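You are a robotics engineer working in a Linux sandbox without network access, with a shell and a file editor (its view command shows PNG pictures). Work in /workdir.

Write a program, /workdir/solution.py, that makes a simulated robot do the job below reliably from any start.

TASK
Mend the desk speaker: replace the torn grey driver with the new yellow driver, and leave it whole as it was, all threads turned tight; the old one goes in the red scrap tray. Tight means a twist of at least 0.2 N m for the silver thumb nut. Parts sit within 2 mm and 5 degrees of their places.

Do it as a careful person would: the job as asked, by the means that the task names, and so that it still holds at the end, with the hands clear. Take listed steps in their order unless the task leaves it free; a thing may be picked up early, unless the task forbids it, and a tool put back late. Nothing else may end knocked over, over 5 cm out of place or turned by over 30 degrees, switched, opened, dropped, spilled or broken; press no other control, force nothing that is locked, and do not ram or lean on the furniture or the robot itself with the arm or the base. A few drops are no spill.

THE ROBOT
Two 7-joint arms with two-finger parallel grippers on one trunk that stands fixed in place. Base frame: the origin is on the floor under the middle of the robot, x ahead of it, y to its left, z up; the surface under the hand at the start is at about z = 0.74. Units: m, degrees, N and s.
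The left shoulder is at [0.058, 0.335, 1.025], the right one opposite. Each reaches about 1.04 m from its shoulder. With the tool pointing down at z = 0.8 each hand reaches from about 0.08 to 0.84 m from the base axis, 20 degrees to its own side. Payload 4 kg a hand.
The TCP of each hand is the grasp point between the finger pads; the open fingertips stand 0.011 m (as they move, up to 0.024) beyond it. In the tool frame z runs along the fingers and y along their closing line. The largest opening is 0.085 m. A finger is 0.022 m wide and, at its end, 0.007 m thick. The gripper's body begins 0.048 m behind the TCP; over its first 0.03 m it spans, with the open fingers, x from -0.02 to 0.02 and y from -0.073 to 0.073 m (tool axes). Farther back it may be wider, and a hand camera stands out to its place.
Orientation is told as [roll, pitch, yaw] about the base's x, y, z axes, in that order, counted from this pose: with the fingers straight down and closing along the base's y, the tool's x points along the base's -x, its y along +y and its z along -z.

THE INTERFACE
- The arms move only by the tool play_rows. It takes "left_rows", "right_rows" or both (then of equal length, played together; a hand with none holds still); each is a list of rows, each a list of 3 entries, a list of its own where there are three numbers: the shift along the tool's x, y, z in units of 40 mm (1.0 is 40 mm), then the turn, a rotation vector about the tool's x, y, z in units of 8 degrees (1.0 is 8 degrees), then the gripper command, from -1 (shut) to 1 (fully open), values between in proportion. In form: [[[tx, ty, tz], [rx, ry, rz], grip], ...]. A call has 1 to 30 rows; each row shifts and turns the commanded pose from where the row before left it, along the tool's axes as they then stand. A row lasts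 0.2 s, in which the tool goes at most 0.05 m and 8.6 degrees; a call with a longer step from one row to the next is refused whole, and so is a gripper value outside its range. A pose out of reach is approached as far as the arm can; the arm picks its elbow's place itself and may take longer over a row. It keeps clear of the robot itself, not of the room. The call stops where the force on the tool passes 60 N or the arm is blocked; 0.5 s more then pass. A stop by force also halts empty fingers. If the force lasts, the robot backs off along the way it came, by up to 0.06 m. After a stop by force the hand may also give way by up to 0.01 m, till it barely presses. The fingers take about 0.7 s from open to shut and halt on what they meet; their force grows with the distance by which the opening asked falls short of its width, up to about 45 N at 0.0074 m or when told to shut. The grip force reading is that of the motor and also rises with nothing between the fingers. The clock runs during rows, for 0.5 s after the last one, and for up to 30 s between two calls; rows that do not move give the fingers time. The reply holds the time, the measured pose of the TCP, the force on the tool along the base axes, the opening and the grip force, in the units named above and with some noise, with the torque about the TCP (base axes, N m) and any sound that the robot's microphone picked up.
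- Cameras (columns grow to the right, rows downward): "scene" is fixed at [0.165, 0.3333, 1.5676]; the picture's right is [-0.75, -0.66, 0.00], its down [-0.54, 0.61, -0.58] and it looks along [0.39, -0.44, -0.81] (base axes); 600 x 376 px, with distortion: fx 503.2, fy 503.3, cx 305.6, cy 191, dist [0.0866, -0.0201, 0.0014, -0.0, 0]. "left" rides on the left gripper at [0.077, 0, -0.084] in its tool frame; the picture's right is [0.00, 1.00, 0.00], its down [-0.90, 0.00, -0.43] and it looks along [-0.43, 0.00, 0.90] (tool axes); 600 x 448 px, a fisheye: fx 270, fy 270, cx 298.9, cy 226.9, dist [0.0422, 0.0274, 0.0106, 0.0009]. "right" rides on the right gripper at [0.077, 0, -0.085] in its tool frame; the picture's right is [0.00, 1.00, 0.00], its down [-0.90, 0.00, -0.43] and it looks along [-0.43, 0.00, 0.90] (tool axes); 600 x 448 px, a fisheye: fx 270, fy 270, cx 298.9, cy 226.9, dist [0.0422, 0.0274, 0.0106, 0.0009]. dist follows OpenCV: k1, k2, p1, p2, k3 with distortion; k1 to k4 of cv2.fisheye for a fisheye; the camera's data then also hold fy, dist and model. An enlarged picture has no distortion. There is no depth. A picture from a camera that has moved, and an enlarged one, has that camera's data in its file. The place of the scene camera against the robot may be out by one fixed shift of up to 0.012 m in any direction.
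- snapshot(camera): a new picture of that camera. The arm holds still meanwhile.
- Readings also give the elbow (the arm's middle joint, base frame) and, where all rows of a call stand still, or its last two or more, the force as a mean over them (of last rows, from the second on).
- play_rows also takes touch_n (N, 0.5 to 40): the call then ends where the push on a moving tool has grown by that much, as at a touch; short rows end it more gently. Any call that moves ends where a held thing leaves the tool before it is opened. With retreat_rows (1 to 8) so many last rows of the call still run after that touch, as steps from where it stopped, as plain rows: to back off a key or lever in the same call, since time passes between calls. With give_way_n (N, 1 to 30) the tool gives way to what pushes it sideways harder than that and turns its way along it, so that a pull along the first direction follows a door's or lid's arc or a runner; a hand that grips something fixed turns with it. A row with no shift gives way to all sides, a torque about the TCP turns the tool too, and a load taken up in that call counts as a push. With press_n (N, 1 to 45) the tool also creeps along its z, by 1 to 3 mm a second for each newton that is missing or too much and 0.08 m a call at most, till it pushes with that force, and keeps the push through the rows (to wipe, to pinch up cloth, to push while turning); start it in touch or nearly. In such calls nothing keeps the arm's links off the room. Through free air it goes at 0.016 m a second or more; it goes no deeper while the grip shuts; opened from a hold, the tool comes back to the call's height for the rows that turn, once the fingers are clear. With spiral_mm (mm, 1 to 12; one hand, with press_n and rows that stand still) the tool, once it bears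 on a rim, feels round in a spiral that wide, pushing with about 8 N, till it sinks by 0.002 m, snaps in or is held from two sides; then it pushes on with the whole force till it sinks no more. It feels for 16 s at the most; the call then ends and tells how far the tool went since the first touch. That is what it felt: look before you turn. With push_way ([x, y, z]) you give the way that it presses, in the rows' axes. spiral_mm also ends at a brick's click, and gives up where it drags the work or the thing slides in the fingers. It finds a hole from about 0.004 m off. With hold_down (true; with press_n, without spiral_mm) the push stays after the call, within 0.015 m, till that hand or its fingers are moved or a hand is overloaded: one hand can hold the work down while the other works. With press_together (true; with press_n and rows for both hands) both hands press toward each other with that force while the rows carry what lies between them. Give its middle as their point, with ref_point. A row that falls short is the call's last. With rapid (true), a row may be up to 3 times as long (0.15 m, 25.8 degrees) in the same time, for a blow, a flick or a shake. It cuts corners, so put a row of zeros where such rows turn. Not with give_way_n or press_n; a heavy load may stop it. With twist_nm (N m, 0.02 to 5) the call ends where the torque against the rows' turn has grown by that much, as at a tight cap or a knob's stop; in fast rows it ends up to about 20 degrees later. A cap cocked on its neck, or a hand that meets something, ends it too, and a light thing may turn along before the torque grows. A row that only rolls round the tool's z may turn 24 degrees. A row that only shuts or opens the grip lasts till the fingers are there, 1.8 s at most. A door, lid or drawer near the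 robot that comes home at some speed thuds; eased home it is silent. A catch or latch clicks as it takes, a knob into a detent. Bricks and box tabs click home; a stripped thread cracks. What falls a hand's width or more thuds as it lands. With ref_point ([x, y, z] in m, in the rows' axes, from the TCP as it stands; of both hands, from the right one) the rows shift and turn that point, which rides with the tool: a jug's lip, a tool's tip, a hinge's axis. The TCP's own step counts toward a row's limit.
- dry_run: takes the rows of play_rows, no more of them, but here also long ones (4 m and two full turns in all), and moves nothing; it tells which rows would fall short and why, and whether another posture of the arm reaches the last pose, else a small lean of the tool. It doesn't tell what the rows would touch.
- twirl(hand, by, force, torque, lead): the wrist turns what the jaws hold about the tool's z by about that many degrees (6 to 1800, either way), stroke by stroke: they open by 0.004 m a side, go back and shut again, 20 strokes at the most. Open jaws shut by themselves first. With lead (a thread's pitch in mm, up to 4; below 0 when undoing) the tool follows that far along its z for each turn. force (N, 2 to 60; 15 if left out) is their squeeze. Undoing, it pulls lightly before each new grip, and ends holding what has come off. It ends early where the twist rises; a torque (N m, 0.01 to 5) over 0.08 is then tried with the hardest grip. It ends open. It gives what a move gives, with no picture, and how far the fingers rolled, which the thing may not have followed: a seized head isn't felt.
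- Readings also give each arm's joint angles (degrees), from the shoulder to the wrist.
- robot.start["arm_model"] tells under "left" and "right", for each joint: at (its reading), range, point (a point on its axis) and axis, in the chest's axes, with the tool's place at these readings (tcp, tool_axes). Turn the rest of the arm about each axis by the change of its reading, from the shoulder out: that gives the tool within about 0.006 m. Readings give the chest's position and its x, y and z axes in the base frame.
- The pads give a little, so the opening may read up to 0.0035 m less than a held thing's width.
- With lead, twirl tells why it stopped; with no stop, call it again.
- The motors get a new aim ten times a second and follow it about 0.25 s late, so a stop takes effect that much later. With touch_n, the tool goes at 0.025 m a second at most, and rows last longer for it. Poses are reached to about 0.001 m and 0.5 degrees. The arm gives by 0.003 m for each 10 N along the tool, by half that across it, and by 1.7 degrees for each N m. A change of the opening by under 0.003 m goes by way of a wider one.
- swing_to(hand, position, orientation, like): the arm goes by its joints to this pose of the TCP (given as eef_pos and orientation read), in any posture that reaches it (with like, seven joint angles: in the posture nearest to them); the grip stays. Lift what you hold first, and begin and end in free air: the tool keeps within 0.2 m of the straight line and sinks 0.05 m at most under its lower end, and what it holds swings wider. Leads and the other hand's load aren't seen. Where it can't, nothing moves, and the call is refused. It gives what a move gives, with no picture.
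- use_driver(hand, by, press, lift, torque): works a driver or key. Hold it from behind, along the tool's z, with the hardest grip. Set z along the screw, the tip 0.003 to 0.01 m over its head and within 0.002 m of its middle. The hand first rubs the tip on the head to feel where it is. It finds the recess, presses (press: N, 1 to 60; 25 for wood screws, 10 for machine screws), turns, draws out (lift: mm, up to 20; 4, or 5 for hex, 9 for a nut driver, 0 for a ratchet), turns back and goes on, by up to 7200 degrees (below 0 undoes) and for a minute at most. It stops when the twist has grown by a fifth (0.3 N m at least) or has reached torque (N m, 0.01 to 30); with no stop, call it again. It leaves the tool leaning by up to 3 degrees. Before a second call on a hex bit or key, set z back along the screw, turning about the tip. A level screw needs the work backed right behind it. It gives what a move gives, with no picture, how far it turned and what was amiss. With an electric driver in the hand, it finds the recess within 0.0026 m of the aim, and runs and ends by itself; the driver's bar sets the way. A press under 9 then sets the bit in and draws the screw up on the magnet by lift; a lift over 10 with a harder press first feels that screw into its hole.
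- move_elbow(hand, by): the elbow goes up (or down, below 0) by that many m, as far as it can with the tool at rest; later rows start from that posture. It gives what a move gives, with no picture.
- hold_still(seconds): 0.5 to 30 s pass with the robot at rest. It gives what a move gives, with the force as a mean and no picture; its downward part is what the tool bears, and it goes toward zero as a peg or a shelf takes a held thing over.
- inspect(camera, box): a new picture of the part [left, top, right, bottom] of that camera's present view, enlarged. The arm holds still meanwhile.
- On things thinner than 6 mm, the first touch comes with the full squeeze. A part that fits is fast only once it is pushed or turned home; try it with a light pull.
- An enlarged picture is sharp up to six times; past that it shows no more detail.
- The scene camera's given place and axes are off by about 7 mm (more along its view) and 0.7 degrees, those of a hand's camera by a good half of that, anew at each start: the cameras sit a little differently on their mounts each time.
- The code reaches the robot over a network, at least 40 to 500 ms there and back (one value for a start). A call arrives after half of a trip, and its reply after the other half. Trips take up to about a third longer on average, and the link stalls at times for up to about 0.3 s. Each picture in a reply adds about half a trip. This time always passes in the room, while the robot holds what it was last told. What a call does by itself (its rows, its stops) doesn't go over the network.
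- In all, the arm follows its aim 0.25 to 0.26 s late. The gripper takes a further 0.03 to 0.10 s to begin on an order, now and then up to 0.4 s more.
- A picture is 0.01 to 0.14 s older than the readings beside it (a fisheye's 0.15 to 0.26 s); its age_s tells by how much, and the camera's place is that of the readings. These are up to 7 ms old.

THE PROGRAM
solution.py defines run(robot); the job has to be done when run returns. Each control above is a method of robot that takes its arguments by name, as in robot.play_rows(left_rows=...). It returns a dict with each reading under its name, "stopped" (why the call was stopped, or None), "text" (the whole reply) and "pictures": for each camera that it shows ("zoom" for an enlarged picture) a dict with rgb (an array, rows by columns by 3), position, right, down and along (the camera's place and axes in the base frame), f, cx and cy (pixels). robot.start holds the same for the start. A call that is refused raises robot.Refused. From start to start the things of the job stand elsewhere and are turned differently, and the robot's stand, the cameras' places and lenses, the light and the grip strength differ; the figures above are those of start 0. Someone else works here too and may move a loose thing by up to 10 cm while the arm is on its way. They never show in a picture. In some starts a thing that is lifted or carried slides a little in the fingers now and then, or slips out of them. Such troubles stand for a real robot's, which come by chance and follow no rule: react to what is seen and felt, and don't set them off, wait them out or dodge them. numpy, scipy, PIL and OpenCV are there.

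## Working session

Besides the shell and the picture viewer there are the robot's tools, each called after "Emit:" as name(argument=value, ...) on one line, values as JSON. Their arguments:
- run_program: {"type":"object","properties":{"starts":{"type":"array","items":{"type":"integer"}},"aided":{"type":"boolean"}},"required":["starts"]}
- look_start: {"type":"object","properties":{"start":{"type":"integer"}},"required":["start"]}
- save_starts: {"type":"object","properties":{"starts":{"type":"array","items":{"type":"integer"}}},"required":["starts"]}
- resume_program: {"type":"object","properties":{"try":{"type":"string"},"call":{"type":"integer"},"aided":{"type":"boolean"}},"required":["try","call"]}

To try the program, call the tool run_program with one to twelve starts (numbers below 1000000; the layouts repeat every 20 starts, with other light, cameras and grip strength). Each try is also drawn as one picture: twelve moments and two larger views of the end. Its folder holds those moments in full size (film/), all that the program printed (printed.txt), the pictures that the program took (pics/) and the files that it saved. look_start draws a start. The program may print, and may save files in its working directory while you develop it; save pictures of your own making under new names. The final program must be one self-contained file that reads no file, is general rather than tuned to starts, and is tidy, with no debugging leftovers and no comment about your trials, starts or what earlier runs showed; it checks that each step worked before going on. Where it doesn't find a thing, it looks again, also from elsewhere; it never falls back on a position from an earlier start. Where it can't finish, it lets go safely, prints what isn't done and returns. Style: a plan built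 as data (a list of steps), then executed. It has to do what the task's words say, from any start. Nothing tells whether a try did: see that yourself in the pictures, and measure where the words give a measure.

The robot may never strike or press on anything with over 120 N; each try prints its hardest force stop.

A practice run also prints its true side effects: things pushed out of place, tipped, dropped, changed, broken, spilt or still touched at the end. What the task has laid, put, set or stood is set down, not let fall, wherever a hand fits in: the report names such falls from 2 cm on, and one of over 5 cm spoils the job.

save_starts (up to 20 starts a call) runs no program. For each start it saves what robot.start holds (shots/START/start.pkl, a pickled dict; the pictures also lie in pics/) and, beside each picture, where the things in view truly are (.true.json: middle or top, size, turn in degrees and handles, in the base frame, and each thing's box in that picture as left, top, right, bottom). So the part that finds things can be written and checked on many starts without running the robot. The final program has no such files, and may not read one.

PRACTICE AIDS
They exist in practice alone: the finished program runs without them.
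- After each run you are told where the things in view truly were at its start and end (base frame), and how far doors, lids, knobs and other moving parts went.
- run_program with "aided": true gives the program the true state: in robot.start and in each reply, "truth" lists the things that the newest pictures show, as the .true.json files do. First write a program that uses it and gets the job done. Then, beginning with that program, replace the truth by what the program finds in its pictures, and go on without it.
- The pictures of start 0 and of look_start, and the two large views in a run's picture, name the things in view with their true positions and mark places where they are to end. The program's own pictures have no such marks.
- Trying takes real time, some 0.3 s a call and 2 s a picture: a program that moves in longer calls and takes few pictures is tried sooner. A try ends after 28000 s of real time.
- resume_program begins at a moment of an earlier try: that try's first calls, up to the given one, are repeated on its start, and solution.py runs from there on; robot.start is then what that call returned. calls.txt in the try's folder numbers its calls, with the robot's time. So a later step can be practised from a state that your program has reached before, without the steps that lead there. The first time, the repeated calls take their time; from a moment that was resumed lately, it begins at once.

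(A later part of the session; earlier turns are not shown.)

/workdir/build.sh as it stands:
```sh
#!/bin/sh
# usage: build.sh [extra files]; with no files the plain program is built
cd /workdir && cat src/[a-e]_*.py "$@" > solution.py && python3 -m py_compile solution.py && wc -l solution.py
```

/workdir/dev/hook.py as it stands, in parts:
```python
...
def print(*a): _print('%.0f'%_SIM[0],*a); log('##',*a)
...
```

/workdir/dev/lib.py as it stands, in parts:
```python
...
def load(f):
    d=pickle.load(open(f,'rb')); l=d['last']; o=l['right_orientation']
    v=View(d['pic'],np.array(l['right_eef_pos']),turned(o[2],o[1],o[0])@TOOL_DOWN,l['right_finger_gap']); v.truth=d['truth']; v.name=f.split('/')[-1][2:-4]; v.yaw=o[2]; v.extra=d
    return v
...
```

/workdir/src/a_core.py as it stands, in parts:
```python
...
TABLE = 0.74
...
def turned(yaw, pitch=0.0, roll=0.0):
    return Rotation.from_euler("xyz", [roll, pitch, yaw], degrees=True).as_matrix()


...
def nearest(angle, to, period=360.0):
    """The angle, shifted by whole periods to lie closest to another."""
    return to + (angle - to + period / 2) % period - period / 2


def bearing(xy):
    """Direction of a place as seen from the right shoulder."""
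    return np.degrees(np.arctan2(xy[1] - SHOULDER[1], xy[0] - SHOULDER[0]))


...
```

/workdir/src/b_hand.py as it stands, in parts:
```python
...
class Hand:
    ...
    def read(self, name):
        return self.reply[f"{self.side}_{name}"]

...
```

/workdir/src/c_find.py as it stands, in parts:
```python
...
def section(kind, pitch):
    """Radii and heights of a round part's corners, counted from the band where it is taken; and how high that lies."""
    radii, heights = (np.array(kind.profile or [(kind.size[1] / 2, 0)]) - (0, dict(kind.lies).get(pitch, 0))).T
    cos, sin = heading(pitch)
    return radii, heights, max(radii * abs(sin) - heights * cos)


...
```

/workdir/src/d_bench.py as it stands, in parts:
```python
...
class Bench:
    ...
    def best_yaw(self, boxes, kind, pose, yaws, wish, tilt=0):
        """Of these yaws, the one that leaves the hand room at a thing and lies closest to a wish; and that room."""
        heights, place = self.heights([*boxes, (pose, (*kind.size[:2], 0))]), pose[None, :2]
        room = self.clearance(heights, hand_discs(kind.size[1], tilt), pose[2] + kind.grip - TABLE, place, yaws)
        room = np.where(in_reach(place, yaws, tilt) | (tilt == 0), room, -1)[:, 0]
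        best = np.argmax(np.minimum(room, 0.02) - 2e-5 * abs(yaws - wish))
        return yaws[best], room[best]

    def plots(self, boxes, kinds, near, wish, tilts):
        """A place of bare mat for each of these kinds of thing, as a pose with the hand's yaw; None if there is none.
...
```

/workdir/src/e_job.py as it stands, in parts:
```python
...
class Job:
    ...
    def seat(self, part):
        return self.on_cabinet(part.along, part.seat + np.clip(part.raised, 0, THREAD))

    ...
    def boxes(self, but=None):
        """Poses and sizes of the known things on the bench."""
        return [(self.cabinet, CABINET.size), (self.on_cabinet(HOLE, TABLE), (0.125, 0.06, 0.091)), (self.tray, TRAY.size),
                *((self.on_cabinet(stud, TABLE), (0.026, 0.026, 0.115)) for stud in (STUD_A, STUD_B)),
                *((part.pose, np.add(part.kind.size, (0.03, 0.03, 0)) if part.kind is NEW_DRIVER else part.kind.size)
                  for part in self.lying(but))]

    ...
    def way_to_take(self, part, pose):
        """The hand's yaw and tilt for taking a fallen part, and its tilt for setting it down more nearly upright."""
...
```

```bash
cd /workdir && cat dev/hook.py dev/lab.py dev/exp029.py dev/ed.py; ls dev runs bak
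```

```text
# ---- development hook
import pickle, sys, time as _time
np.set_printoptions(precision=4, suppress=True, linewidth=190)
_N=[0]; _TRUTH=[[]]; _LOG=open('log.txt','w'); _T0=_time.time(); _print=print; _SIM=[0]
def log(*a): _print(*a,file=_LOG,flush=True)
def print(*a): _print('%.0f'%_SIM[0],*a); log('##',*a)
class Spy:
    def __init__(s,r): s._r=r; s.start=r.start; s.Refused=r.Refused; _TRUTH[0]=r.start.get('truth',[])
    def __getattr__(s,k):
        f=getattr(s._r,k)
        def g(**kw):
            _N[0]+=1; r=f(**kw); _SIM[0]=r.get('time',_SIM[0])
            if r.get('truth'): _TRUTH[0]=r['truth']
            return r
        return g
def _who(skip=('move','look','_view2','_play2','_fit2','view','play','_search2','_rec2')):
    f=sys._getframe(1)
    while f.f_code.co_name in skip: f=f.f_back
    return f.f_code.co_name
_play=Hand.play
def _play2(s,rows,trust=0.3,tag=None,**o):
    aim,axes=s.aim.copy(),s.axes.copy(); out=_play(s,rows,trust,**o); l=s.reply
    log('%3d %-10s %6.1f'%(_N[0],(tag or _who())[:10],l['time']),s.position,'y%.0f'%s.yaw,'e',np.round((s.position-aim)*1e3,1),np.round(Rotation.from_matrix(s.tool@axes.T).as_rotvec(degrees=True),1),'F',s.read('ft_force'),'T',s.read('wrist_torque')[2],'g',s.gap,s.read('grasp_force'),'j7',s.read('joint angles')[6],'el',s.read('elbow')[1],'STOP '+out.split(':',1)[-1][:60] if out else '',l.get('sound') or '')
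    tail=l['text'][l['text'].find('chest axes'):].split('\n')[1:]
    tail=[t for t in tail if t.strip() and 'so far' not in t and not t.startswith('stopped') and 'picture' not in t]
    if tail: log('      >',' | '.join(tail)[:300])
    return out
Hand.play=_play2
_view=Hand.view
def _view2(s,box=None,tag=None):
    v=_view(s,box); tag='%03d_%s'%(_N[0],tag or _who()); v.name=tag; v.truth=_TRUTH[0]; j=_JOB[0]
    pickle.dump(dict(pic=v.data,truth=_TRUTH[0],last={k:x for k,x in s.reply.items() if k!='pictures'},mount=j and j.mount,cabinet=j and j.cabinet,held=j and j.held and (j.held.name,j.held_pose()),step=_STEP[0]),open('z_%s.pkl'%tag,'wb'))
    log('      view',tag,'lens',np.round((np.array(v.data['position'])-v.position)*1e3,1))
    return v
Hand.view=_view2
_JOB=[None]; _STEP=['']
_NAMES={'cabinet':'cabinet','scrap tray':'red scrap','new driver':'yellow driver','old driver':'grey driver','clamp plate':'clamp','grille':'grille','washer':'rubber washer','thumb nut':'silver thumb'}
def true_of(name,near=None):
    c=[t for t in _TRUTH[0] if name in t['name'] and 'centre' in t]
    if near is not None: c.sort(key=lambda t:np.linalg.norm(np.array(t['centre'][:2])-near[:2]))
    return c[0] if c else None
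_fit=fit
def _fit2(views,outline,pose,*a,**k):
    p,m,s=_fit(views,outline,pose,*a,**k)
    if _who()=='recognise': return p,m,s
    kind=[x for x in (CABINET,TRAY,NEW_DRIVER,OLD_DRIVER,PLATE,GRILLE,WASHER,NUT) if x.outline is outline]; kind=kind[0].name if kind else '?'
    t=true_of(_NAMES.get(kind,'?'),p)
    log('      fit',getattr(views[-1],'name',''),kind,p,'moved',np.round((p-pose)[:3]*1e3,1),'share %.2f'%s,*(('err',np.round((p[:2]-t['centre'][:2])*1e3,1),'z',t['foot_top_z'][0],'yaw',t['yaw'],'tilt',t['tilt']) if t else ()),*(('mount',m) if len(views)>2 else ()))
    return p,m,s
fit=_fit2
_search=search
def _search2(view,mount,kind,*a,**k):
    f=_search(view,mount,kind,*a,**k); log('      search',kind.name,[(np.round(p[:2],3).tolist(),round(float(s),2)) for p,s in f]); return f
search=_search2
_rec=recognise
def _rec2(view,mount,kind,places):
    t0=_time.time(); s,p=_rec(view,mount,kind,places); t=true_of(_NAMES[kind.name],places.mean(0) if p is None else p)
    pickle.dump(dict(kind=kind.name,places=places.astype(np.float32)),open('r_%s.pkl'%view.name,'wb'))
    near=t and abs(np.array(t['centre'][:2])-places.mean(0)[:2]).max()<np.ptp(places[:,:2],axis=0).max()/2
    log('      RECOG',view.name,kind.name,'%.2f'%s,p if s>.4 else '',*(('TRUE',t['centre'],t['yaw'],t['tilt']) if near else ()),'%.1fs'%(_time.time()-t0))
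    return s,p
recognise=_rec2
_strays=Bench.strays
def _strays2(s,view,mount,boxes,c):
    f=_strays(s,view,mount,boxes,c); pickle.dump(dict(boxes=boxes,bench=(s.mat,s.bare,s.ever_bare)),open('b_%s.pkl'%view.name,'wb')); log('      strays',[np.round(p[:2],3).tolist() for p in f]); return f
Bench.strays=_strays2
if 'Job' in globals():
    _init=Job.__init__
    def _init2(s,robot): _init(s,Spy(robot)); _JOB[0]=s
    Job.__init__=_init2
    _perform=perform
    def perform(job,*step):
        _STEP[0]=describe(*step); log('==',_STEP[0],'sim %.0f real %.0f'%(_SIM[0],_time.time()-_T0)); ok=_perform(job,*step)
        pickle.dump({k:v for k,v in dict(mount=job.mount,cabinet=job.cabinet,tray=job.tray,parts={n:(p.fitted,p.pose,p.laid,p.raised) for n,p in job.parts.items()},bench=(job.bench.mat,job.bench.bare,job.bench.ever_bare),call=_N[0]).items()},open('s_%03d.pkl'%_N[0],'wb'))
        return ok


def drop(job,part,rng,over_cabinet=0.0):
    h=job.hand
    job.fetch(part)
    if rng.random()<over_cabinet: xy=job.on_cabinet(rng.uniform(-.09,.09),0)[:2]+rng.normal(0,.02,2); tilt=0
    else:
        ok=job.bench.bare&job.bench.mat
        free=job.bench.points[ok&(ndimage.distance_transform_edt(ok)>8)][:,:2]
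        free=free[(np.linalg.norm(free-SHOULDER,axis=1)<.6)&(np.linalg.norm(free-SHOULDER,axis=1)>.34)&(free[:,0]<.5)&(free[:,0]>.34)&(np.linalg.norm(free-job.cabinet[:2],axis=1)<.27)]
        xy=free[rng.integers(len(free))]; tilt=rng.choice(TILTS)
    d=heading(rng.uniform(0,360))*0.008
    job.travel(xy-d,CRUISE+part.drop,bearing(xy)-270)
    h.move(h.line(tilt=tilt)); h.opening=part.width+0.02
    h.play(h.line(xy+d,step=0.008)+h.wait(2)); h.play(h.wait(1,0)+h.wait(8))
    job.check_held()
TILTS=[-20,0,0,20]
def lab(job,name,rounds,rng,over=0.0):
    part=job.parts[name]
    for k in range(rounds):
        state=[0]
        def dropped(job,part):
            if not state[0]: state[0]=1; drop(job,part,rng,over)
        t=_SIM[0]; ok=perform(job,dropped,name)
        job.travel(job.hand.aim,CRUISE+.05,job.hand.yaw); job.look()
        tr=true_of(_NAMES[part.kind.name],job.seat(part) if part.pose is None else part.pose)
        print('LAB',name,'ok' if ok else 'FAILED','%.0fs'%(_SIM[0]-t),_SEEN,part.pose is not None and np.round(part.pose[:2],3),tr and (tr['centre'],tr['tilt'])); _SEEN.clear()
        if not ok: raise SystemExit
_SEEN=[]; _hunt=Job.hunt
def _hunt2(s,part):
    n=_N[0]; p=_hunt(s,part); t=true_of(_NAMES[part.kind.name],p)
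    _SEEN.append('%d/%s z%.0f'%(p[4],t and t['tilt'],(p[2]-TABLE)*1e3)); log('      FOUND',p,t and (t['centre'],t['tilt']),'calls',_N[0]-n); return p
Job.hunt=_hunt2
_way=Job.way_to_take
def _way2(s,part,pose):
    w=_way(s,part,pose); _SEEN[-1]+=' %d>%d'%w[1:]; log('      WAY',w); return w
Job.way_to_take=_way2
ATTEMPTS=3
def run(robot):
    job=Job(robot); rng=np.random.default_rng(int(abs(robot.start['right_eef_pos'][1])*1e4))
    for step in PLAN[:4]: perform(job,*step)
    try:
        lab(job,'new driver',2,rng)
        perform(job,*PLAN[4]); lab(job,'inner nut',3,rng)
        perform(job,*PLAN[6]); lab(job,'inner washer',2,rng)
    except SystemExit: pass
    job.withdraw()
def sub(path, old, new, count=1):
    s=open(path).read()
    assert s.count(old)>=1, ('missing', old[:60])
    assert count!=1 or s.count(old)==1, ('many', old[:60])
    open(path,'w').write(s.replace(old,new))
def between(path, a, b, new):
    s=open(path).read(); i=s.index(a); j=s.index(b,i+len(a)) if b else len(s)
    open(path,'w').write(s[:i]+new+s[j:])
A,B,C,D,E=['/workdir/src/'+n for n in ('a_core.py','b_hand.py','c_find.py','d_bench.py','e_job.py')]
bak:
src_027
src_028

dev:
base.py
ed.py
exp007.py
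exp010.py
exp012.py
exp014.py
exp016.py
exp023.py
exp024.py
exp026.py
exp028.py
exp029.py
fit0.py
fit1.py
fit2.py
hook.py
lab.py
lib.py
mech.py
mont.py
pk.py
rec2.py
rec3.py
rep.py
restore.py
smoke.py
survey_run.py
swivel.py
t_bench.py
t_bias.py
t_col.py
t_col2.py
t_dims.py
t_dims2.py
t_fit.py
t_hand.py
t_inhand.py
t_j7.py
t_joint.py
t_lens.py
t_near.py
t_nutyaw.py
t_search.py
t_search2.py
t_set.py
t_show.py
t_sight.py
t_stats.py
t_stray.py
t_stray2.py
t_wall.py
t_z.py
topdown.py

runs:
002_start0
003_start0
004_start10
004_start7
004_start8
005_start0
006_start0
007_start0
008_start0
009_start0
010_start0
011_start0
012_start0
013_start8
015_start10
015_start8
016_start10
017_start10
018_start7
019_start7
020_start0
020_start1
020_start11
020_start12
020_start2
020_start3
020_start4
020_start5
020_start6
020_start9
021_start0
021_start1
021_start3
021_start7
022_start0
022_start1
022_start13
022_start14
022_start3
022_start5
022_start7
022_start9
023_start9
024_start1
024_start13
024_start7
025_start0
025_start14
025_start15
025_start2
025_start4
025_start5
025_start6
025_start7
026_start0
027_start0
027_start11
027_start12
027_start4
027_start5
027_start6
027_start7
027_start9
028_start0
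028_start12
028_start17
028_start5
029_start0
029_start17
029_start5
030_start0
030_start17
030_start5
```

```bash
cd /workdir && cat dev/lib.py dev/smoke.py; ls runs/030_start17 | head -30; ls runs/030_start17 | grep '^s_'; ls /tmp/*.py 2>/dev/null
```

```text
import sys,os,json,glob,pickle,time
for f in sorted(glob.glob('/workdir/src/[a-d]_*.py')): exec(compile(open(f).read(),f,'exec'))
np.set_printoptions(precision=4, suppress=True, linewidth=170)
def load(f):
    d=pickle.load(open(f,'rb')); l=d['last']; o=l['right_orientation']
    v=View(d['pic'],np.array(l['right_eef_pos']),turned(o[2],o[1],o[0])@TOOL_DOWN,l['right_finger_gap']); v.truth=d['truth']; v.name=f.split('/')[-1][2:-4]; v.yaw=o[2]; v.extra=d
    return v
def truth(v,name,near=None):
    c=[t for t in v.truth if name in t['name'] and 'centre' in t]
    if near is not None: c.sort(key=lambda t:np.linalg.norm(np.array(t['centre'][:2])-near[:2]))
    return c[0] if c else None
def draw(v,outline,pose,mount,K=2,im=None):
    if im is None:
        im=cv2.resize(v.data['rgb'],None,fx=K,fy=K,interpolation=cv2.INTER_CUBIC); cv2.putText(im,v.name,(4,24),0,0.9,(0,255,0),2)
    e=find_edges(v,outline,pose,mount,0.001)
    if e:
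        uv=v.project(placed(e[0],pose),mount)
        for a,b,n,s in zip(uv,e[1],e[2],e[3]):
            ok=s and abs((a-b)@n)<1.2
            cv2.circle(im,tuple(np.round(((a+.5)*K-.5)*8).astype(int)),12,(0,255,0) if ok else (255,0,255),-1,cv2.LINE_AA,3)
    return im
def sheet(ims,cols=3,W=600,out='/tmp/m.png'):
    ims=[cv2.resize(i,(W,int(W*i.shape[0]/i.shape[1])),interpolation=cv2.INTER_AREA) for i in ims]
    H=max(i.shape[0] for i in ims); ims=[np.pad(i,((0,H-i.shape[0]),(0,0),(0,0))) for i in ims]
    while len(ims)%cols: ims.append(ims[0]*0)
    cv2.imwrite(out,np.vstack([np.hstack(ims[i:i+cols]) for i in range(0,len(ims),cols)])[...,::-1])
def things(s):
    T={}
    for c in('right','left','scene'):
        for t in json.load(open(f'/workdir/shots/{s}/pics/000_{c}.true.json'))['things']: T.setdefault(t['name'],t)
    return T
def startview(s,side='right'):
    d=pickle.load(open(f'/workdir/shots/{s}/start.pkl','rb')); o=d[side+'_orientation']
    v=View(d['pictures'][side],np.array(d[side+'_eef_pos']),turned(o[2],o[1],o[0])@TOOL_DOWN,d[side+'_finger_gap']); v.name=str(s); v.truth=list(things(s).values()); return v
STARTS=list(range(20))+list(range(100,120))
# runs the recovery code against a stand-in robot with recorded pictures, to catch plain errors
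from lib import *
exec(compile(open('/workdir/src/e_job.py').read(),'e_job','exec'))
R='/workdir/runs/028_start17/'
S=pickle.load(open(sorted(glob.glob(R+'s_*.pkl'))[3],'rb'))
wide=load(glob.glob(R+'z_028_*')[0]); zoom=load(glob.glob(R+'z_030_*')[0])
class Fake:
    class Refused(Exception): pass
    start=wide.extra['last']
job=Job(Fake()); job.mount,job.cabinet,job.tray=S['mount'],S['cabinet'],S['tray']; job.bench.mat,job.bench.bare,job.bench.ever_bare=S['bench']
def view(s,box=None):
    if box is not None: print('box',box)
    return copy(wide if box is None else zoom)
def play(s,rows,trust=0,**o):
    s.reply=dict(s.reply); s.reply['right_eef_pos']=s.aim; s.reply['right_finger_gap']=max(s.opening,0.055); return 'touch' if o.get('touch_n')==3 else None
Hand.view,Hand.play=view,play
job.parts['new driver'].pose=np.array([.52,-.348,TABLE,0,0,0]); p=job.parts[sys.argv[1]]; p.lost=True; p.fitted=False; p.pose=np.array([.374,-.196,TABLE,0,0,0])
t=time.time()
try: print(job.hunt(p)); job.retrieve(p) if len(sys.argv)>2 else 0
except Trouble as e: print(e)
print(time.time()-t)
b_026_vantages.pkl
b_043_vantages.pkl
b_061_vantages.pkl
b_096_vantages.pkl
b_114_vantages.pkl
b_133_vantages.pkl
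b_150_vantages.pkl
b_227_vantages.pkl
b_258_vantages.pkl
b_268_vantages.pkl
b_286_vantages.pkl
b_296_vantages.pkl
calls.txt
film
film.png
log.txt
pics
printed.txt
r_027_examine.pkl
r_028_examine.pkl
r_029_examine.pkl
r_030_examine.pkl
r_031_examine.pkl
r_032_examine.pkl
r_035_examine.pkl
r_044_examine.pkl
r_045_examine.pkl
r_046_examine.pkl
r_047_examine.pkl
r_048_examine.pkl
s_001.pkl
s_002.pkl
s_004.pkl
s_012.pkl
s_080.pkl
s_169.pkl
s_213.pkl
s_242.pkl
s_309.pkl
/tmp/e1.py
/tmp/e2.py
/tmp/e3.py
/tmp/e4.py
/tmp/e5.py
/tmp/e6.py
/tmp/ed.py
/tmp/run.py
/tmp/run2.py
```

```bash
cd /workdir/dev && cat > t_way.py <<'EOF'
from lib import *
exec(compile(open('/workdir/src/e_job.py').read(),'e_job','exec'))
for R in ('030_start17','030_start0','030_start5'):
    R='/workdir/runs/%s/'%R
    S=pickle.load(open(sorted(glob.glob(R+'s_*.pkl'))[-2],'rb'))
    wide=load(sorted(glob.glob(R+'z_*'))[0])
    class Fake:
        class Refused(Exception): pass
        start=wide.extra['last']
    job=Job(Fake()); job.mount,job.cabinet,job.tray=S['mount'],S['cabinet'],S['tray']; job.bench.mat,job.bench.bare,job.bench.ever_bare=S['bench']
    for n,(f,p,l,r) in S['parts'].items():
        q=job.parts[n]; q.fitted,q.pose,q.laid,q.raised=f,p,l,r
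    print(R,job.cabinet)
    for name in ('inner nut','new driver'):
        part=job.parts[name]; part.lost=True
        r=part.width/2+0.002
        for loc in ((0,0.055+r),(0,-0.055-r),(0.1+r,0),(-0.1-r,0)):
            xy=job.cabinet[:2]+turned(job.cabinet[5])[:2,:2]@loc
            out=[]
            for pitch,yaw in ((0,0),(-180,0),(part.kind.lies[0][0],job.cabinet[5]),(part.kind.lies[0][0],job.cabinet[5]+90)):
                pose=np.array([*xy,TABLE+section(part.kind,pitch)[2],0,pitch,yaw])
                y,a,b=job.way_to_take(part,pose)
                floor=pose-(0,0,section(part.kind,pose[4])[2],0,0,0)
                room=job.bench.best_yaw(job.boxes(),part.kind,floor,np.array([y]),0,a)[1]
                out.append('%4d: y%4d %3d>%3d r%4.0f'%(pitch,nearest(y-job.cabinet[5],0),a,b,room*1e3))
            print(name[:9],np.round(xy,2),' | '.join(out))
        t=time.time()
        print([None if p is None else np.round([p[0],p[1],p[5]-bearing(p)],2).tolist() for p in [job.bench.plots(job.boxes(),[part.kind],job.seat(part),-270,ts)[0] for ts in ({0},{0,50},{0,-30},{0,12,-30},{0,-12,-30})]],'%.1f'%(time.time()-t))
        part.lost=False
EOF
python3 t_way.py
```

```text
/workdir/runs/030_start17/ [  0.4928  -0.1932   0.74     0.       0.     232.5153]
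inner nut [ 0.55 -0.24]    0: y -87 -12>-12 r   9 | -180: y -87 -12>-12 r   9 |  -90: y -90 -12>-12 r   9 |  -90: y -90 -12>-12 r   9
inner nut [ 0.44 -0.15]    0: y-117  12> 12 r -20 | -180: y-117  12> 12 r -20 |  -90: y -90  12> 12 r -25 |  -90: y -89  20>-30 r -10
inner nut [ 0.42 -0.28]    0: y 177   0>  0 r  -8 | -180: y 177   0>  0 r  -8 |  -90: y-180   0>  0 r  -8 |  -90: y-180   0>  0 r  -8
inner nut [ 0.56 -0.1 ]    0: y   7   0>  0 r -18 | -180: y   7   0>  0 r -18 |  -90: y   0   0> 50 r -21 |  -90: y   0   0>  0 r -21
[[0.55, -0.29, -225.23], [0.37, -0.14, -282.01], [0.36, -0.1, -317.89], [0.36, -0.1, -317.89], [0.36, -0.1, -317.89]] 0.6
new drive [ 0.56 -0.24]    0: y -92   0>  0 r  12 | -180: y -92   0>  0 r  12 |  -68: y -90   0>  0 r  16 |  -68: y -89   0>  0 r  16
new drive [ 0.43 -0.14]    0: y-102  12> 12 r  10 | -180: y-102  12> 12 r  10 |  -68: y -90  12> 12 r   9 |  -68: y -90  20>-30 r  13
new drive [ 0.41 -0.3 ]    0: y 177   0>  0 r  13 | -180: y 177   0>  0 r  13 |  -68: y-180   0>  0 r  16 |  -68: y-180   0>  0 r  16
new drive [ 0.57 -0.09]    0: y   2   0>  0 r  13 | -180: y   2   0>  0 r  13 |  -68: y   0   0> 50 r  13 |  -68: y   0   0>  0 r  13
[[0.41, -0.11, -272.59], [0.41, -0.11, -272.59], [0.4, -0.07, -327.77], [0.4, -0.07, -327.77], [0.4, -0.07, -327.77]] 0.5
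/workdir/runs/030_start0/ [  0.513   -0.0532   0.74     0.       0.     267.1092]
inner nut [ 0.58 -0.06]    0: y-117 -12>-12 r -20 | -180: y-117 -12>-12 r -20 |  -90: y -89  12> 12 r -30 |  -90: y -89  12> 12 r -30
inner nut [ 0.44 -0.05]    0: y-122  12> 12 r -20 | -180: y-122  12> 12 r -20 |  -90: y -89  12> 12 r -25 |  -90: y -89  20>-30 r -12
inner nut [ 0.51 -0.17]    0: y 177 -12>-12 r   8 | -180: y 177 -12>-12 r   8 |  -90: y-180 -12>-12 r   8 |  -90: y-180 -12>-12 r   8
inner nut [0.52 0.06]    0: y -12   0>  0 r -23 | -180: y -12   0>  0 r -23 |  -90: y   0   0> 50 r -26 |  -90: y   0   0>  0 r -26
[[0.47, -0.2, -288.14], [0.48, -0.27, -218.76], [0.37, -0.21, -211.83], [0.45, -0.26, -190.83], [0.37, -0.21, -211.83]] 0.5
new drive [ 0.6  -0.06]    0: y -92  12> 12 r   1 | -180: y -92  12> 12 r   1 |  -68: y -90  12> 12 r   1 |  -68: y -90  12> 12 r   1
new drive [ 0.43 -0.05]    0: y-107  12> 12 r  13 | -180: y-107  12> 12 r  13 |  -68: y -89  12> 12 r  13 |  -68: y -89  20>-30 r  13
new drive [ 0.51 -0.18]    0: y 177   0>  0 r  14 | -180: y 177   0>  0 r  14 |  -68: y-180  20>-30 r   4 |  -68: y-180   0>  0 r  14
new drive [0.52 0.08]    0: y  -2   0>  0 r  14 | -180: y  -2   0>  0 r  14 |  -68: y   0   0> 50 r  18 |  -68: y   0   0>  0 r  18
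[[0.39, -0.03, -262.57], [0.39, -0.03, -262.57], [0.41, 0.16, -324.58], [0.41, 0.16, -324.58], [0.41, 0.16, -324.58]] 0.6
/workdir/runs/030_start5/ [  0.3857  -0.2193   0.74     0.       0.     295.9826]
inner nut [ 0.45 -0.19]    0: y-110 -12>-12 r  -9 | -180: y-110 -12>-12 r  -9 |  -90: y -90   0>  0 r -21 |  -90: y -90   0>  0 r -21
inner nut [ 0.32 -0.25]    0: y 109   0>  0 r -27 | -180: y 109   0>  0 r -27 |  -90: y -90   0>  0 r -51 |  -90: y -90   0>  0 r -51
inner nut [ 0.44 -0.32]    0: y 179   0>  0 r  -7 | -180: y 179   0>  0 r  -7 |  -90: y-180   0>  0 r  -7 |  -90: y-180   0>  0 r  -7
inner nut [ 0.34 -0.12]    0: y-155  12> 12 r -22 | -180: y -45 -30> 50 r -21 |  -90: y-180  12> 12 r -35 |  -90: y-180  12> 12 r -35
[[0.35, -0.36, -285.11], [0.3, -0.02, -262.47], [0.28, 0.0, -266.47], [0.28, 0.0, -266.47], [0.28, 0.0, -266.47]] 0.5
new drive [ 0.46 -0.18]    0: y -90   0>  0 r  16 | -180: y -70 -30> 50 r  10 |  -68: y -90   0>  0 r  16 |  -68: y -90   0>  0 r  16
new drive [ 0.31 -0.26]    0: y -90   0>  0 r   2 | -180: y -90   0>  0 r   2 |  -68: y -89   0>  0 r   2 |  -68: y -89   0>  0 r   2
new drive [ 0.44 -0.34]    0: y 179   0>  0 r  16 | -180: y 179   0>  0 r  16 |  -68: y-180  20>-30 r   5 |  -68: y-180   0>  0 r  16
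new drive [ 0.33 -0.1 ]    0: y-175  12> 12 r  10 | -180: y -25 -30> 50 r   6 |  -68: y-180  20>-30 r  10 |  -68: y-180  12> 12 r   7
[[0.48, -0.15, -333.67], [0.45, -0.09, -322.01], [0.49, -0.08, -300.55], [0.49, -0.08, -300.55], [0.49, -0.08, -300.55]] 0.5
```

```bash
cd /workdir && cp -r src bak/src_030 && ./build.sh dev/hook.py
```

```text
1428 solution.py
```

Emit:
run_program(starts=[1,2,3,12,13,14,15,17], aided=true)

```text
start 1: the program ran to its end; ended at 778 s after 363 calls; force stops 0; side effects: none; picture: runs/031_start1/film.png
truly, at the start (base frame, m): wooden speaker cabinet middle [0.435, -0.152, 0.796], turned -135.0 degrees; new yellow driver middle [0.447, -0.336, 0.758], turned -103.0 degrees; black clamp plate middle [0.452, -0.135, 0.82], turned -135.0 degrees; silver grille middle [0.452, -0.135, 0.826], turned -135.0 degrees; red rubber washer middle [0.486, -0.102, 0.835], turned -135.0 degrees; red rubber washer middle [0.419, -0.169, 0.835], turned -135.0 degrees; silver thumb nut middle [0.486, -0.102, 0.847], turned -135.0 degrees; silver thumb nut middle [0.419, -0.169, 0.847], turned -135.0 degrees; torn grey driver middle [0.452, -0.135, 0.8], turned -135.0 degrees; scrap top [0.51, 0.105, 0.744], turned -90.0 degrees; red scrap tray middle [0.51, 0.105, 0.755], turned -90.0 degrees; desk speaker leaflet middle [0.671, -0.181, 0.873], turned -91.0 degrees; press plate middle [0.495, 0.315, 0.757], turned -90.0 degrees; red silicone pad middle [0.325, 0.305, 0.744], turned 0.0 degrees
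truly, at the end (base frame, m): wooden speaker cabinet middle [0.433, -0.15, 0.796], turned -137.0 degrees; new yellow driver middle [0.45, -0.134, 0.8], turned -49.0 degrees; black clamp plate middle [0.45, -0.134, 0.82], turned -138.0 degrees; silver grille middle [0.45, -0.135, 0.826], turned -138.0 degrees; red rubber washer middle [0.485, -0.103, 0.835], turned -137.0 degrees; red rubber washer middle [0.415, -0.166, 0.835], turned -142.0 degrees; silver thumb nut middle [0.485, -0.102, 0.847], turned -30.0 degrees; silver thumb nut middle [0.416, -0.165, 0.847], turned -17.0 degrees; torn grey driver middle [0.51, 0.106, 0.762], turned -146.0 degrees; scrap top [0.51, 0.105, 0.744], turned -90.0 degrees; desk speaker leaflet middle [0.671, -0.181, 0.873], turned -91.0 degrees; yellow buffer middle [0.342, 0.45, 0.746], turned -90.0 degrees; black thumb nut middle [0.282, 0.439, 0.747], turned -90.0 degrees; black thumb nut middle [0.282, 0.501, 0.747], turned -90.0 degrees; yellow buffer middle [0.342, 0.505, 0.746], turned -90.0 degrees; red silicone pad middle [0.325, 0.305, 0.744], turned 0.0 degrees
778 The speaker is mended.

start 2: the program ran to its end; ended at 968 s after 381 calls; force stops 0; side effects: none; picture: runs/031_start2/film.png
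truly, at the start (base frame, m): wooden speaker cabinet middle [0.449, -0.02, 0.796], turned -101.0 degrees; new yellow driver middle [0.476, -0.258, 0.758], turned -97.0 degrees; black clamp plate middle [0.453, 0.003, 0.82], turned -101.0 degrees; silver grille middle [0.453, 0.003, 0.826], turned -101.0 degrees; red rubber washer middle [0.462, 0.05, 0.835], turned -101.0 degrees; red rubber washer middle [0.445, -0.043, 0.835], turned -101.0 degrees; silver thumb nut middle [0.462, 0.05, 0.847], turned -101.0 degrees; silver thumb nut middle [0.445, -0.043, 0.847], turned -101.0 degrees; torn grey driver middle [0.453, 0.003, 0.8], turned -101.0 degrees; scrap top [0.56, 0.205, 0.744], turned -90.0 degrees; red scrap tray middle [0.56, 0.205, 0.755], turned -90.0 degrees; desk speaker leaflet middle [0.727, -0.121, 0.873], turned -94.0 degrees; press plate middle [0.545, 0.415, 0.757], turned -90.0 degrees; red silicone pad middle [0.375, 0.405, 0.744], turned 0.0 degrees
truly, at the end (base frame, m): wooden speaker cabinet middle [0.448, -0.02, 0.796], turned -101.0 degrees; new yellow driver middle [0.453, 0.003, 0.8], turned -99.0 degrees; black clamp plate middle [0.453, 0.004, 0.82], turned -102.0 degrees; silver grille middle [0.453, 0.003, 0.826], turned -101.0 degrees; red rubber washer middle [0.462, 0.05, 0.835], turned -100.0 degrees; red rubber washer middle [0.444, -0.042, 0.835], turned -89.0 degrees; silver thumb nut middle [0.462, 0.05, 0.847], turned 15.0 degrees; silver thumb nut middle [0.444, -0.043, 0.847], turned 98.0 degrees; torn grey driver middle [0.559, 0.203, 0.762], turned -101.0 degrees; scrap top [0.56, 0.205, 0.744], turned -90.0 degrees; red silicone pad middle [0.375, 0.405, 0.744], turned 0.0 degrees; red scrap tray middle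 [0.56, 0.205, 0.755], turned -90.0 degrees; black thumb nut middle [0.332, 0.539, 0.747], turned -90.0 degrees; yellow buffer middle [0.392, 0.55, 0.746], turned -90.0 degrees; desk speaker leaflet middle [0.727, -0.121, 0.873], turned -94.0 degrees; black thumb nut middle [0.332, 0.601, 0.747], turned -90.0 degrees
437 install clamp plate: the clamp plate isn't where it was seen
968 The speaker is mended.

start 3: the program ran to its end; ended at 850 s after 382 calls; force stops 0; side effects: none; picture: runs/031_start3/film.png
truly, at the start (base frame, m): wooden speaker cabinet middle [0.49, -0.166, 0.796], turned -91.0 degrees; new yellow driver middle [0.516, -0.3, 0.758], turned -82.0 degrees; black clamp plate middle [0.49, -0.142, 0.82], turned -91.0 degrees; silver grille middle [0.49, -0.142, 0.826], turned -91.0 degrees; red rubber washer middle [0.491, -0.095, 0.835], turned -91.0 degrees; red rubber washer middle [0.489, -0.189, 0.835], turned -91.0 degrees; silver thumb nut middle [0.491, -0.095, 0.847], turned -91.0 degrees; silver thumb nut middle [0.489, -0.189, 0.847], turned -91.0 degrees; torn grey driver middle [0.49, -0.142, 0.8], turned -91.0 degrees; scrap top [0.487, 0.077, 0.744], turned -170.0 degrees; red scrap tray middle [0.487, 0.077, 0.755], turned -170.0 degrees; desk speaker leaflet middle [0.687, -0.079, 0.873], turned -87.0 degrees; press plate middle [0.495, 0.365, 0.757], turned -90.0 degrees; red silicone pad middle [0.325, 0.355, 0.744], turned 0.0 degrees
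truly, at the end (base frame, m): wooden speaker cabinet middle [0.486, -0.167, 0.796], turned -90.0 degrees; new yellow driver middle [0.487, -0.143, 0.8], turned -85.0 degrees; black clamp plate middle [0.487, -0.142, 0.82], turned -90.0 degrees; silver grille middle [0.487, -0.142, 0.826], turned -90.0 degrees; red rubber washer middle [0.487, -0.096, 0.835], turned -89.0 degrees; red rubber washer middle [0.487, -0.19, 0.835], turned -66.0 degrees; silver thumb nut middle [0.487, -0.096, 0.847], turned 74.0 degrees; silver thumb nut middle [0.486, -0.19, 0.847], turned -14.0 degrees; torn grey driver middle [0.488, 0.079, 0.762], turned 38.0 degrees; scrap top [0.487, 0.077, 0.744], turned -170.0 degrees; desk speaker leaflet middle [0.687, -0.079, 0.873], turned -87.0 degrees; red scrap tray middle [0.487, 0.077, 0.755], turned -170.0 degrees; black thumb nut middle [0.282, 0.489, 0.747], turned -90.0 degrees; red silicone pad middle [0.325, 0.355, 0.744], turned 0.0 degrees; yellow buffer middle [0.342, 0.5, 0.746], turned -90.0 degrees; black thumb nut middle [0.282, 0.551, 0.747], turned -90.0 degrees
275 remove inner washer: stopped in row 12 (right hand): the held thing left the tool; the commanded pose is now the measured one
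850 The speaker is mended.

start 12: the program ran to its end; ended at 1071 s after 548 calls; force stops 0; side effects: none; picture: runs/031_start12/film.png
truly, at the start (base frame, m): wooden speaker cabinet middle [0.392, -0.186, 0.796], turned -140.0 degrees; new yellow driver middle [0.449, -0.421, 0.758], turned -90.0 degrees; black clamp plate middle [0.41, -0.171, 0.82], turned -140.0 degrees; silver grille middle [0.41, -0.171, 0.826], turned -140.0 degrees; red rubber washer middle [0.446, -0.14, 0.835], turned -140.0 degrees; red rubber washer middle [0.374, -0.201, 0.835], turned -140.0 degrees; silver thumb nut middle [0.446, -0.14, 0.847], turned -140.0 degrees; silver thumb nut middle [0.374, -0.201, 0.847], turned -140.0 degrees; torn grey driver middle [0.41, -0.171, 0.8], turned -140.0 degrees; scrap top [0.51, 0.005, 0.744], turned -90.0 degrees; red scrap tray middle [0.51, 0.005, 0.755], turned -90.0 degrees; press plate middle [0.495, 0.215, 0.757], turned -90.0 degrees; red silicone pad middle [0.325, 0.205, 0.744], turned 0.0 degrees; desk speaker leaflet middle [0.683, -0.196, 0.873], turned -90.0 degrees; yellow buffer middle [0.342, 0.35, 0.746], turned -90.0 degrees; black thumb nut middle [0.282, 0.339, 0.747], turned -90.0 degrees
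truly, at the end (base frame, m): wooden speaker cabinet middle [0.387, -0.185, 0.796], turned -141.0 degrees; new yellow driver middle [0.406, -0.169, 0.8], turned -19.0 degrees; black clamp plate middle [0.406, -0.17, 0.82], turned -141.0 degrees; silver grille middle [0.406, -0.17, 0.826], turned -141.0 degrees; red rubber washer middle [0.442, -0.14, 0.835], turned -161.0 degrees; red rubber washer middle [0.37, -0.199, 0.835], turned -154.0 degrees; silver thumb nut middle [0.442, -0.14, 0.847], turned -53.0 degrees; silver thumb nut middle [0.369, -0.199, 0.847], turned -102.0 degrees; torn grey driver middle [0.51, 0.006, 0.762], turned -154.0 degrees; scrap top [0.51, 0.005, 0.744], turned -90.0 degrees; desk speaker leaflet middle [0.683, -0.196, 0.873], turned -90.0 degrees; red scrap tray middle [0.51, 0.005, 0.755], turned -90.0 degrees; yellow buffer middle [0.342, 0.405, 0.746], turned -90.0 degrees; black thumb nut middle [0.282, 0.401, 0.747], turned -90.0 degrees; yellow buffer middle [0.342, 0.35, 0.746], turned -90.0 degrees; black thumb nut middle [0.282, 0.339, 0.747], turned -90.0 degrees
378 install new driver: stopped in row 7 (right hand): the held thing left the tool; the commanded pose is now the measured one
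478 install new driver: the fingers haven't closed on the new driver
801 start nut outer nut: the outer nut isn't where it was seen
1071 The speaker is mended.

start 13: the program ran to its end; ended at 882 s after 453 calls; force stops 0; side effects: none; picture: runs/031_start13/film.png
truly, at the start (base frame, m): wooden speaker cabinet middle [0.438, -0.146, 0.796], turned -122.0 degrees; new yellow driver middle [0.465, -0.349, 0.758], turned -97.0 degrees; black clamp plate middle [0.45, -0.126, 0.82], turned -122.0 degrees; silver grille middle [0.45, -0.126, 0.826], turned -122.0 degrees; red rubber washer middle [0.475, -0.086, 0.835], turned -122.0 degrees; red rubber washer middle [0.426, -0.166, 0.835], turned -122.0 degrees; silver thumb nut middle [0.475, -0.086, 0.847], turned -122.0 degrees; silver thumb nut middle [0.426, -0.166, 0.847], turned -122.0 degrees; torn grey driver middle [0.45, -0.126, 0.8], turned -122.0 degrees; scrap top [0.51, 0.105, 0.744], turned -90.0 degrees; red scrap tray middle [0.51, 0.105, 0.755], turned -90.0 degrees; desk speaker leaflet middle [0.694, -0.126, 0.873], turned -89.0 degrees; press plate middle [0.495, 0.315, 0.757], turned -90.0 degrees; red silicone pad middle [0.325, 0.305, 0.744], turned 0.0 degrees
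truly, at the end (base frame, m): wooden speaker cabinet middle [0.427, -0.136, 0.796], turned -114.0 degrees; new yellow driver middle [0.436, -0.115, 0.8], turned -153.0 degrees; black clamp plate middle [0.32, -0.061, 0.742], turned -70.0 degrees; silver grille middle [0.34, -0.302, 0.745], turned -80.0 degrees; red rubber washer middle [0.419, 0.02, 0.744], turned -73.0 degrees; red rubber washer middle [0.37, 0.011, 0.744], turned -82.0 degrees; silver thumb nut middle [0.4, 0.109, 0.747], turned -15.0 degrees; silver thumb nut middle [0.509, -0.239, 0.747], turned -135.0 degrees; torn grey driver middle [0.511, 0.107, 0.762], turned 42.0 degrees; scrap top [0.51, 0.105, 0.744], turned -90.0 degrees; desk speaker leaflet middle [0.694, -0.126, 0.873], turned -89.0 degrees; black thumb nut middle [0.282, 0.439, 0.747], turned -90.0 degrees; yellow buffer middle [0.342, 0.45, 0.746], turned -90.0 degrees; black thumb nut middle [0.282, 0.501, 0.747], turned -90.0 degrees; yellow buffer middle [0.342, 0.505, 0.746], turned -90.0 degrees; red silicone pad middle [0.325, 0.305, 0.744], turned 0.0 degrees
393 install new driver: stopped in row 13 (right hand): the held thing left the tool; the commanded pose is now the measured one
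493 install new driver: the fingers haven't closed on the new driver
534 install new driver: the fingers haven't closed on the new driver
659 install new driver: the fingers haven't closed on the new driver
702 install new driver: the fingers haven't closed on the new driver
858 install new driver: the new driver can't be found
881 Not done: install new driver; install clamp plate; install grille; install inner washer; install outer washer; start nut inner nut; run down inner nut; start nut outer nut; level outer nut and inner nut; tighten outer nut; tighten inner nut; check inner nut; check outer nut; withdraw

start 14: the program ran to its end; ended at 817 s after 361 calls; force stops 0; side effects: none; picture: runs/031_start14/film.png
truly, at the start (base frame, m): wooden speaker cabinet middle [0.403, -0.348, 0.796], turned -68.0 degrees; new yellow driver middle [0.453, -0.466, 0.758], turned -91.0 degrees; black clamp plate middle [0.394, -0.325, 0.82], turned -68.0 degrees; silver grille middle [0.394, -0.325, 0.826], turned -68.0 degrees; red rubber washer middle [0.377, -0.282, 0.835], turned -68.0 degrees; red rubber washer middle [0.412, -0.369, 0.835], turned -68.0 degrees; silver thumb nut middle [0.377, -0.282, 0.847], turned -68.0 degrees; silver thumb nut middle [0.412, -0.369, 0.847], turned -68.0 degrees; torn grey driver middle [0.394, -0.325, 0.8], turned -68.0 degrees; scrap top [0.419, -0.073, 0.744], turned 180.0 degrees; red scrap tray middle [0.419, -0.073, 0.755], turned 180.0 degrees; red silicone pad middle [0.325, 0.205, 0.744], turned 0.0 degrees; press plate middle [0.495, 0.215, 0.757], turned -90.0 degrees; desk speaker leaflet middle [0.646, -0.244, 0.873], turned -78.0 degrees
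truly, at the end (base frame, m): wooden speaker cabinet middle [0.398, -0.344, 0.796], turned -65.0 degrees; new yellow driver middle [0.388, -0.323, 0.8], turned -95.0 degrees; black clamp plate middle [0.388, -0.323, 0.82], turned -65.0 degrees; silver grille middle [0.388, -0.323, 0.826], turned -65.0 degrees; red rubber washer middle [0.368, -0.28, 0.835], turned -63.0 degrees; red rubber washer middle [0.408, -0.365, 0.835], turned -88.0 degrees; silver thumb nut middle [0.368, -0.279, 0.847], turned 28.0 degrees; silver thumb nut middle [0.408, -0.364, 0.847], turned 19.0 degrees; torn grey driver middle [0.419, -0.079, 0.762], turned -137.0 degrees; scrap top [0.419, -0.073, 0.744], turned 180.0 degrees; yellow buffer middle [0.342, 0.405, 0.746], turned -90.0 degrees; black thumb nut middle [0.282, 0.401, 0.747], turned -90.0 degrees; yellow buffer middle [0.342, 0.35, 0.746], turned -90.0 degrees; black thumb nut middle [0.282, 0.339, 0.747], turned -90.0 degrees; desk speaker leaflet middle [0.646, -0.244, 0.873], turned -78.0 degrees; red scrap tray middle [0.419, -0.073, 0.755], turned 180.0 degrees
817 The speaker is mended.

start 15: the program ran to its end; ended at 861 s after 362 calls; force stops 0; side effects: none; picture: runs/031_start15/film.png
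truly, at the start (base frame, m): wooden speaker cabinet middle [0.47, -0.215, 0.796], turned -107.0 degrees; new yellow driver middle [0.494, -0.365, 0.758], turned -103.0 degrees; black clamp plate middle [0.477, -0.192, 0.82], turned -107.0 degrees; silver grille middle [0.477, -0.192, 0.826], turned -107.0 degrees; red rubber washer middle [0.491, -0.147, 0.835], turned -107.0 degrees; red rubber washer middle [0.463, -0.237, 0.835], turned -107.0 degrees; silver thumb nut middle [0.491, -0.147, 0.847], turned -107.0 degrees; silver thumb nut middle [0.463, -0.237, 0.847], turned -107.0 degrees; torn grey driver middle [0.477, -0.192, 0.8], turned -107.0 degrees; scrap top [0.455, 0.035, 0.744], turned 58.0 degrees; red scrap tray middle [0.455, 0.035, 0.755], turned 58.0 degrees; desk speaker leaflet middle [0.681, -0.14, 0.873], turned -92.0 degrees; red silicone pad middle [0.325, 0.305, 0.744], turned 0.0 degrees; press plate middle [0.495, 0.315, 0.757], turned -90.0 degrees
truly, at the end (base frame, m): wooden speaker cabinet middle [0.467, -0.213, 0.796], turned -108.0 degrees; new yellow driver middle [0.474, -0.191, 0.8], turned -107.0 degrees; black clamp plate middle [0.474, -0.19, 0.82], turned -108.0 degrees; silver grille middle [0.474, -0.19, 0.826], turned -108.0 degrees; red rubber washer middle [0.488, -0.145, 0.835], turned -99.0 degrees; red rubber washer middle [0.46, -0.235, 0.835], turned -89.0 degrees; silver thumb nut middle [0.488, -0.146, 0.847], turned 4.0 degrees; silver thumb nut middle [0.46, -0.235, 0.847], turned 132.0 degrees; torn grey driver middle [0.456, 0.036, 0.762], turned -105.0 degrees; scrap top [0.455, 0.035, 0.744], turned 58.0 degrees; desk speaker leaflet middle [0.681, -0.14, 0.873], turned -92.0 degrees; black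 thumb nut middle [0.282, 0.439, 0.747], turned -90.0 degrees; yellow buffer middle [0.342, 0.45, 0.746], turned -90.0 degrees; red scrap tray middle [0.455, 0.035, 0.755], turned 58.0 degrees; black thumb nut middle [0.282, 0.501, 0.747], turned -90.0 degrees; yellow buffer middle [0.342, 0.505, 0.746], turned -90.0 degrees
861 The speaker is mended.

start 17: the program ran to its end; ended at 895 s after 388 calls; force stops 0; side effects: none; picture: runs/031_start17/film.png
truly, at the start (base frame, m): wooden speaker cabinet middle [0.493, -0.196, 0.796], turned -128.0 degrees; new yellow driver middle [0.52, -0.348, 0.758], turned -110.0 degrees; black clamp plate middle [0.508, -0.177, 0.82], turned -128.0 degrees; silver grille middle [0.508, -0.177, 0.826], turned -128.0 degrees; red rubber washer middle [0.537, -0.141, 0.835], turned -128.0 degrees; red rubber washer middle [0.478, -0.214, 0.835], turned -128.0 degrees; silver thumb nut middle [0.537, -0.141, 0.847], turned -128.0 degrees; silver thumb nut middle [0.478, -0.214, 0.847], turned -128.0 degrees; torn grey driver middle [0.508, -0.177, 0.8], turned -128.0 degrees; scrap top [0.517, 0.079, 0.744], turned -58.0 degrees; desk speaker leaflet middle [0.732, 0.004, 0.873], turned -90.0 degrees; red scrap tray middle [0.517, 0.079, 0.755], turned -58.0 degrees; press plate middle [0.545, 0.365, 0.757], turned -90.0 degrees
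truly, at the end (base frame, m): wooden speaker cabinet middle [0.491, -0.2, 0.796], turned -129.0 degrees; new yellow driver middle [0.507, -0.181, 0.8], turned -148.0 degrees; black clamp plate middle [0.507, -0.181, 0.82], turned -129.0 degrees; silver grille middle [0.508, -0.181, 0.826], turned -129.0 degrees; red rubber washer middle [0.537, -0.144, 0.835], turned -107.0 degrees; red rubber washer middle [0.477, -0.218, 0.835], turned -120.0 degrees; silver thumb nut middle [0.536, -0.145, 0.847], turned -159.0 degrees; silver thumb nut middle [0.477, -0.218, 0.847], turned 74.0 degrees; torn grey driver middle [0.516, 0.078, 0.762], turned -113.0 degrees; scrap top [0.517, 0.079, 0.744], turned -58.0 degrees; desk speaker leaflet middle [0.732, 0.004, 0.873], turned -90.0 degrees; black thumb nut middle [0.332, 0.489, 0.747], turned -90.0 degrees; red silicone pad middle [0.375, 0.355, 0.744], turned 0.0 degrees; yellow buffer middle [0.392, 0.5, 0.746], turned -90.0 degrees; black thumb nut middle [0.332, 0.551, 0.747], turned -90.0 degrees; yellow buffer middle [0.392, 0.555, 0.746], turned -90.0 degrees
340 remove clamp plate: stopped in row 12 (right hand): the held thing left the tool; the commanded pose is now the measured one
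895 The speaker is mended.
```

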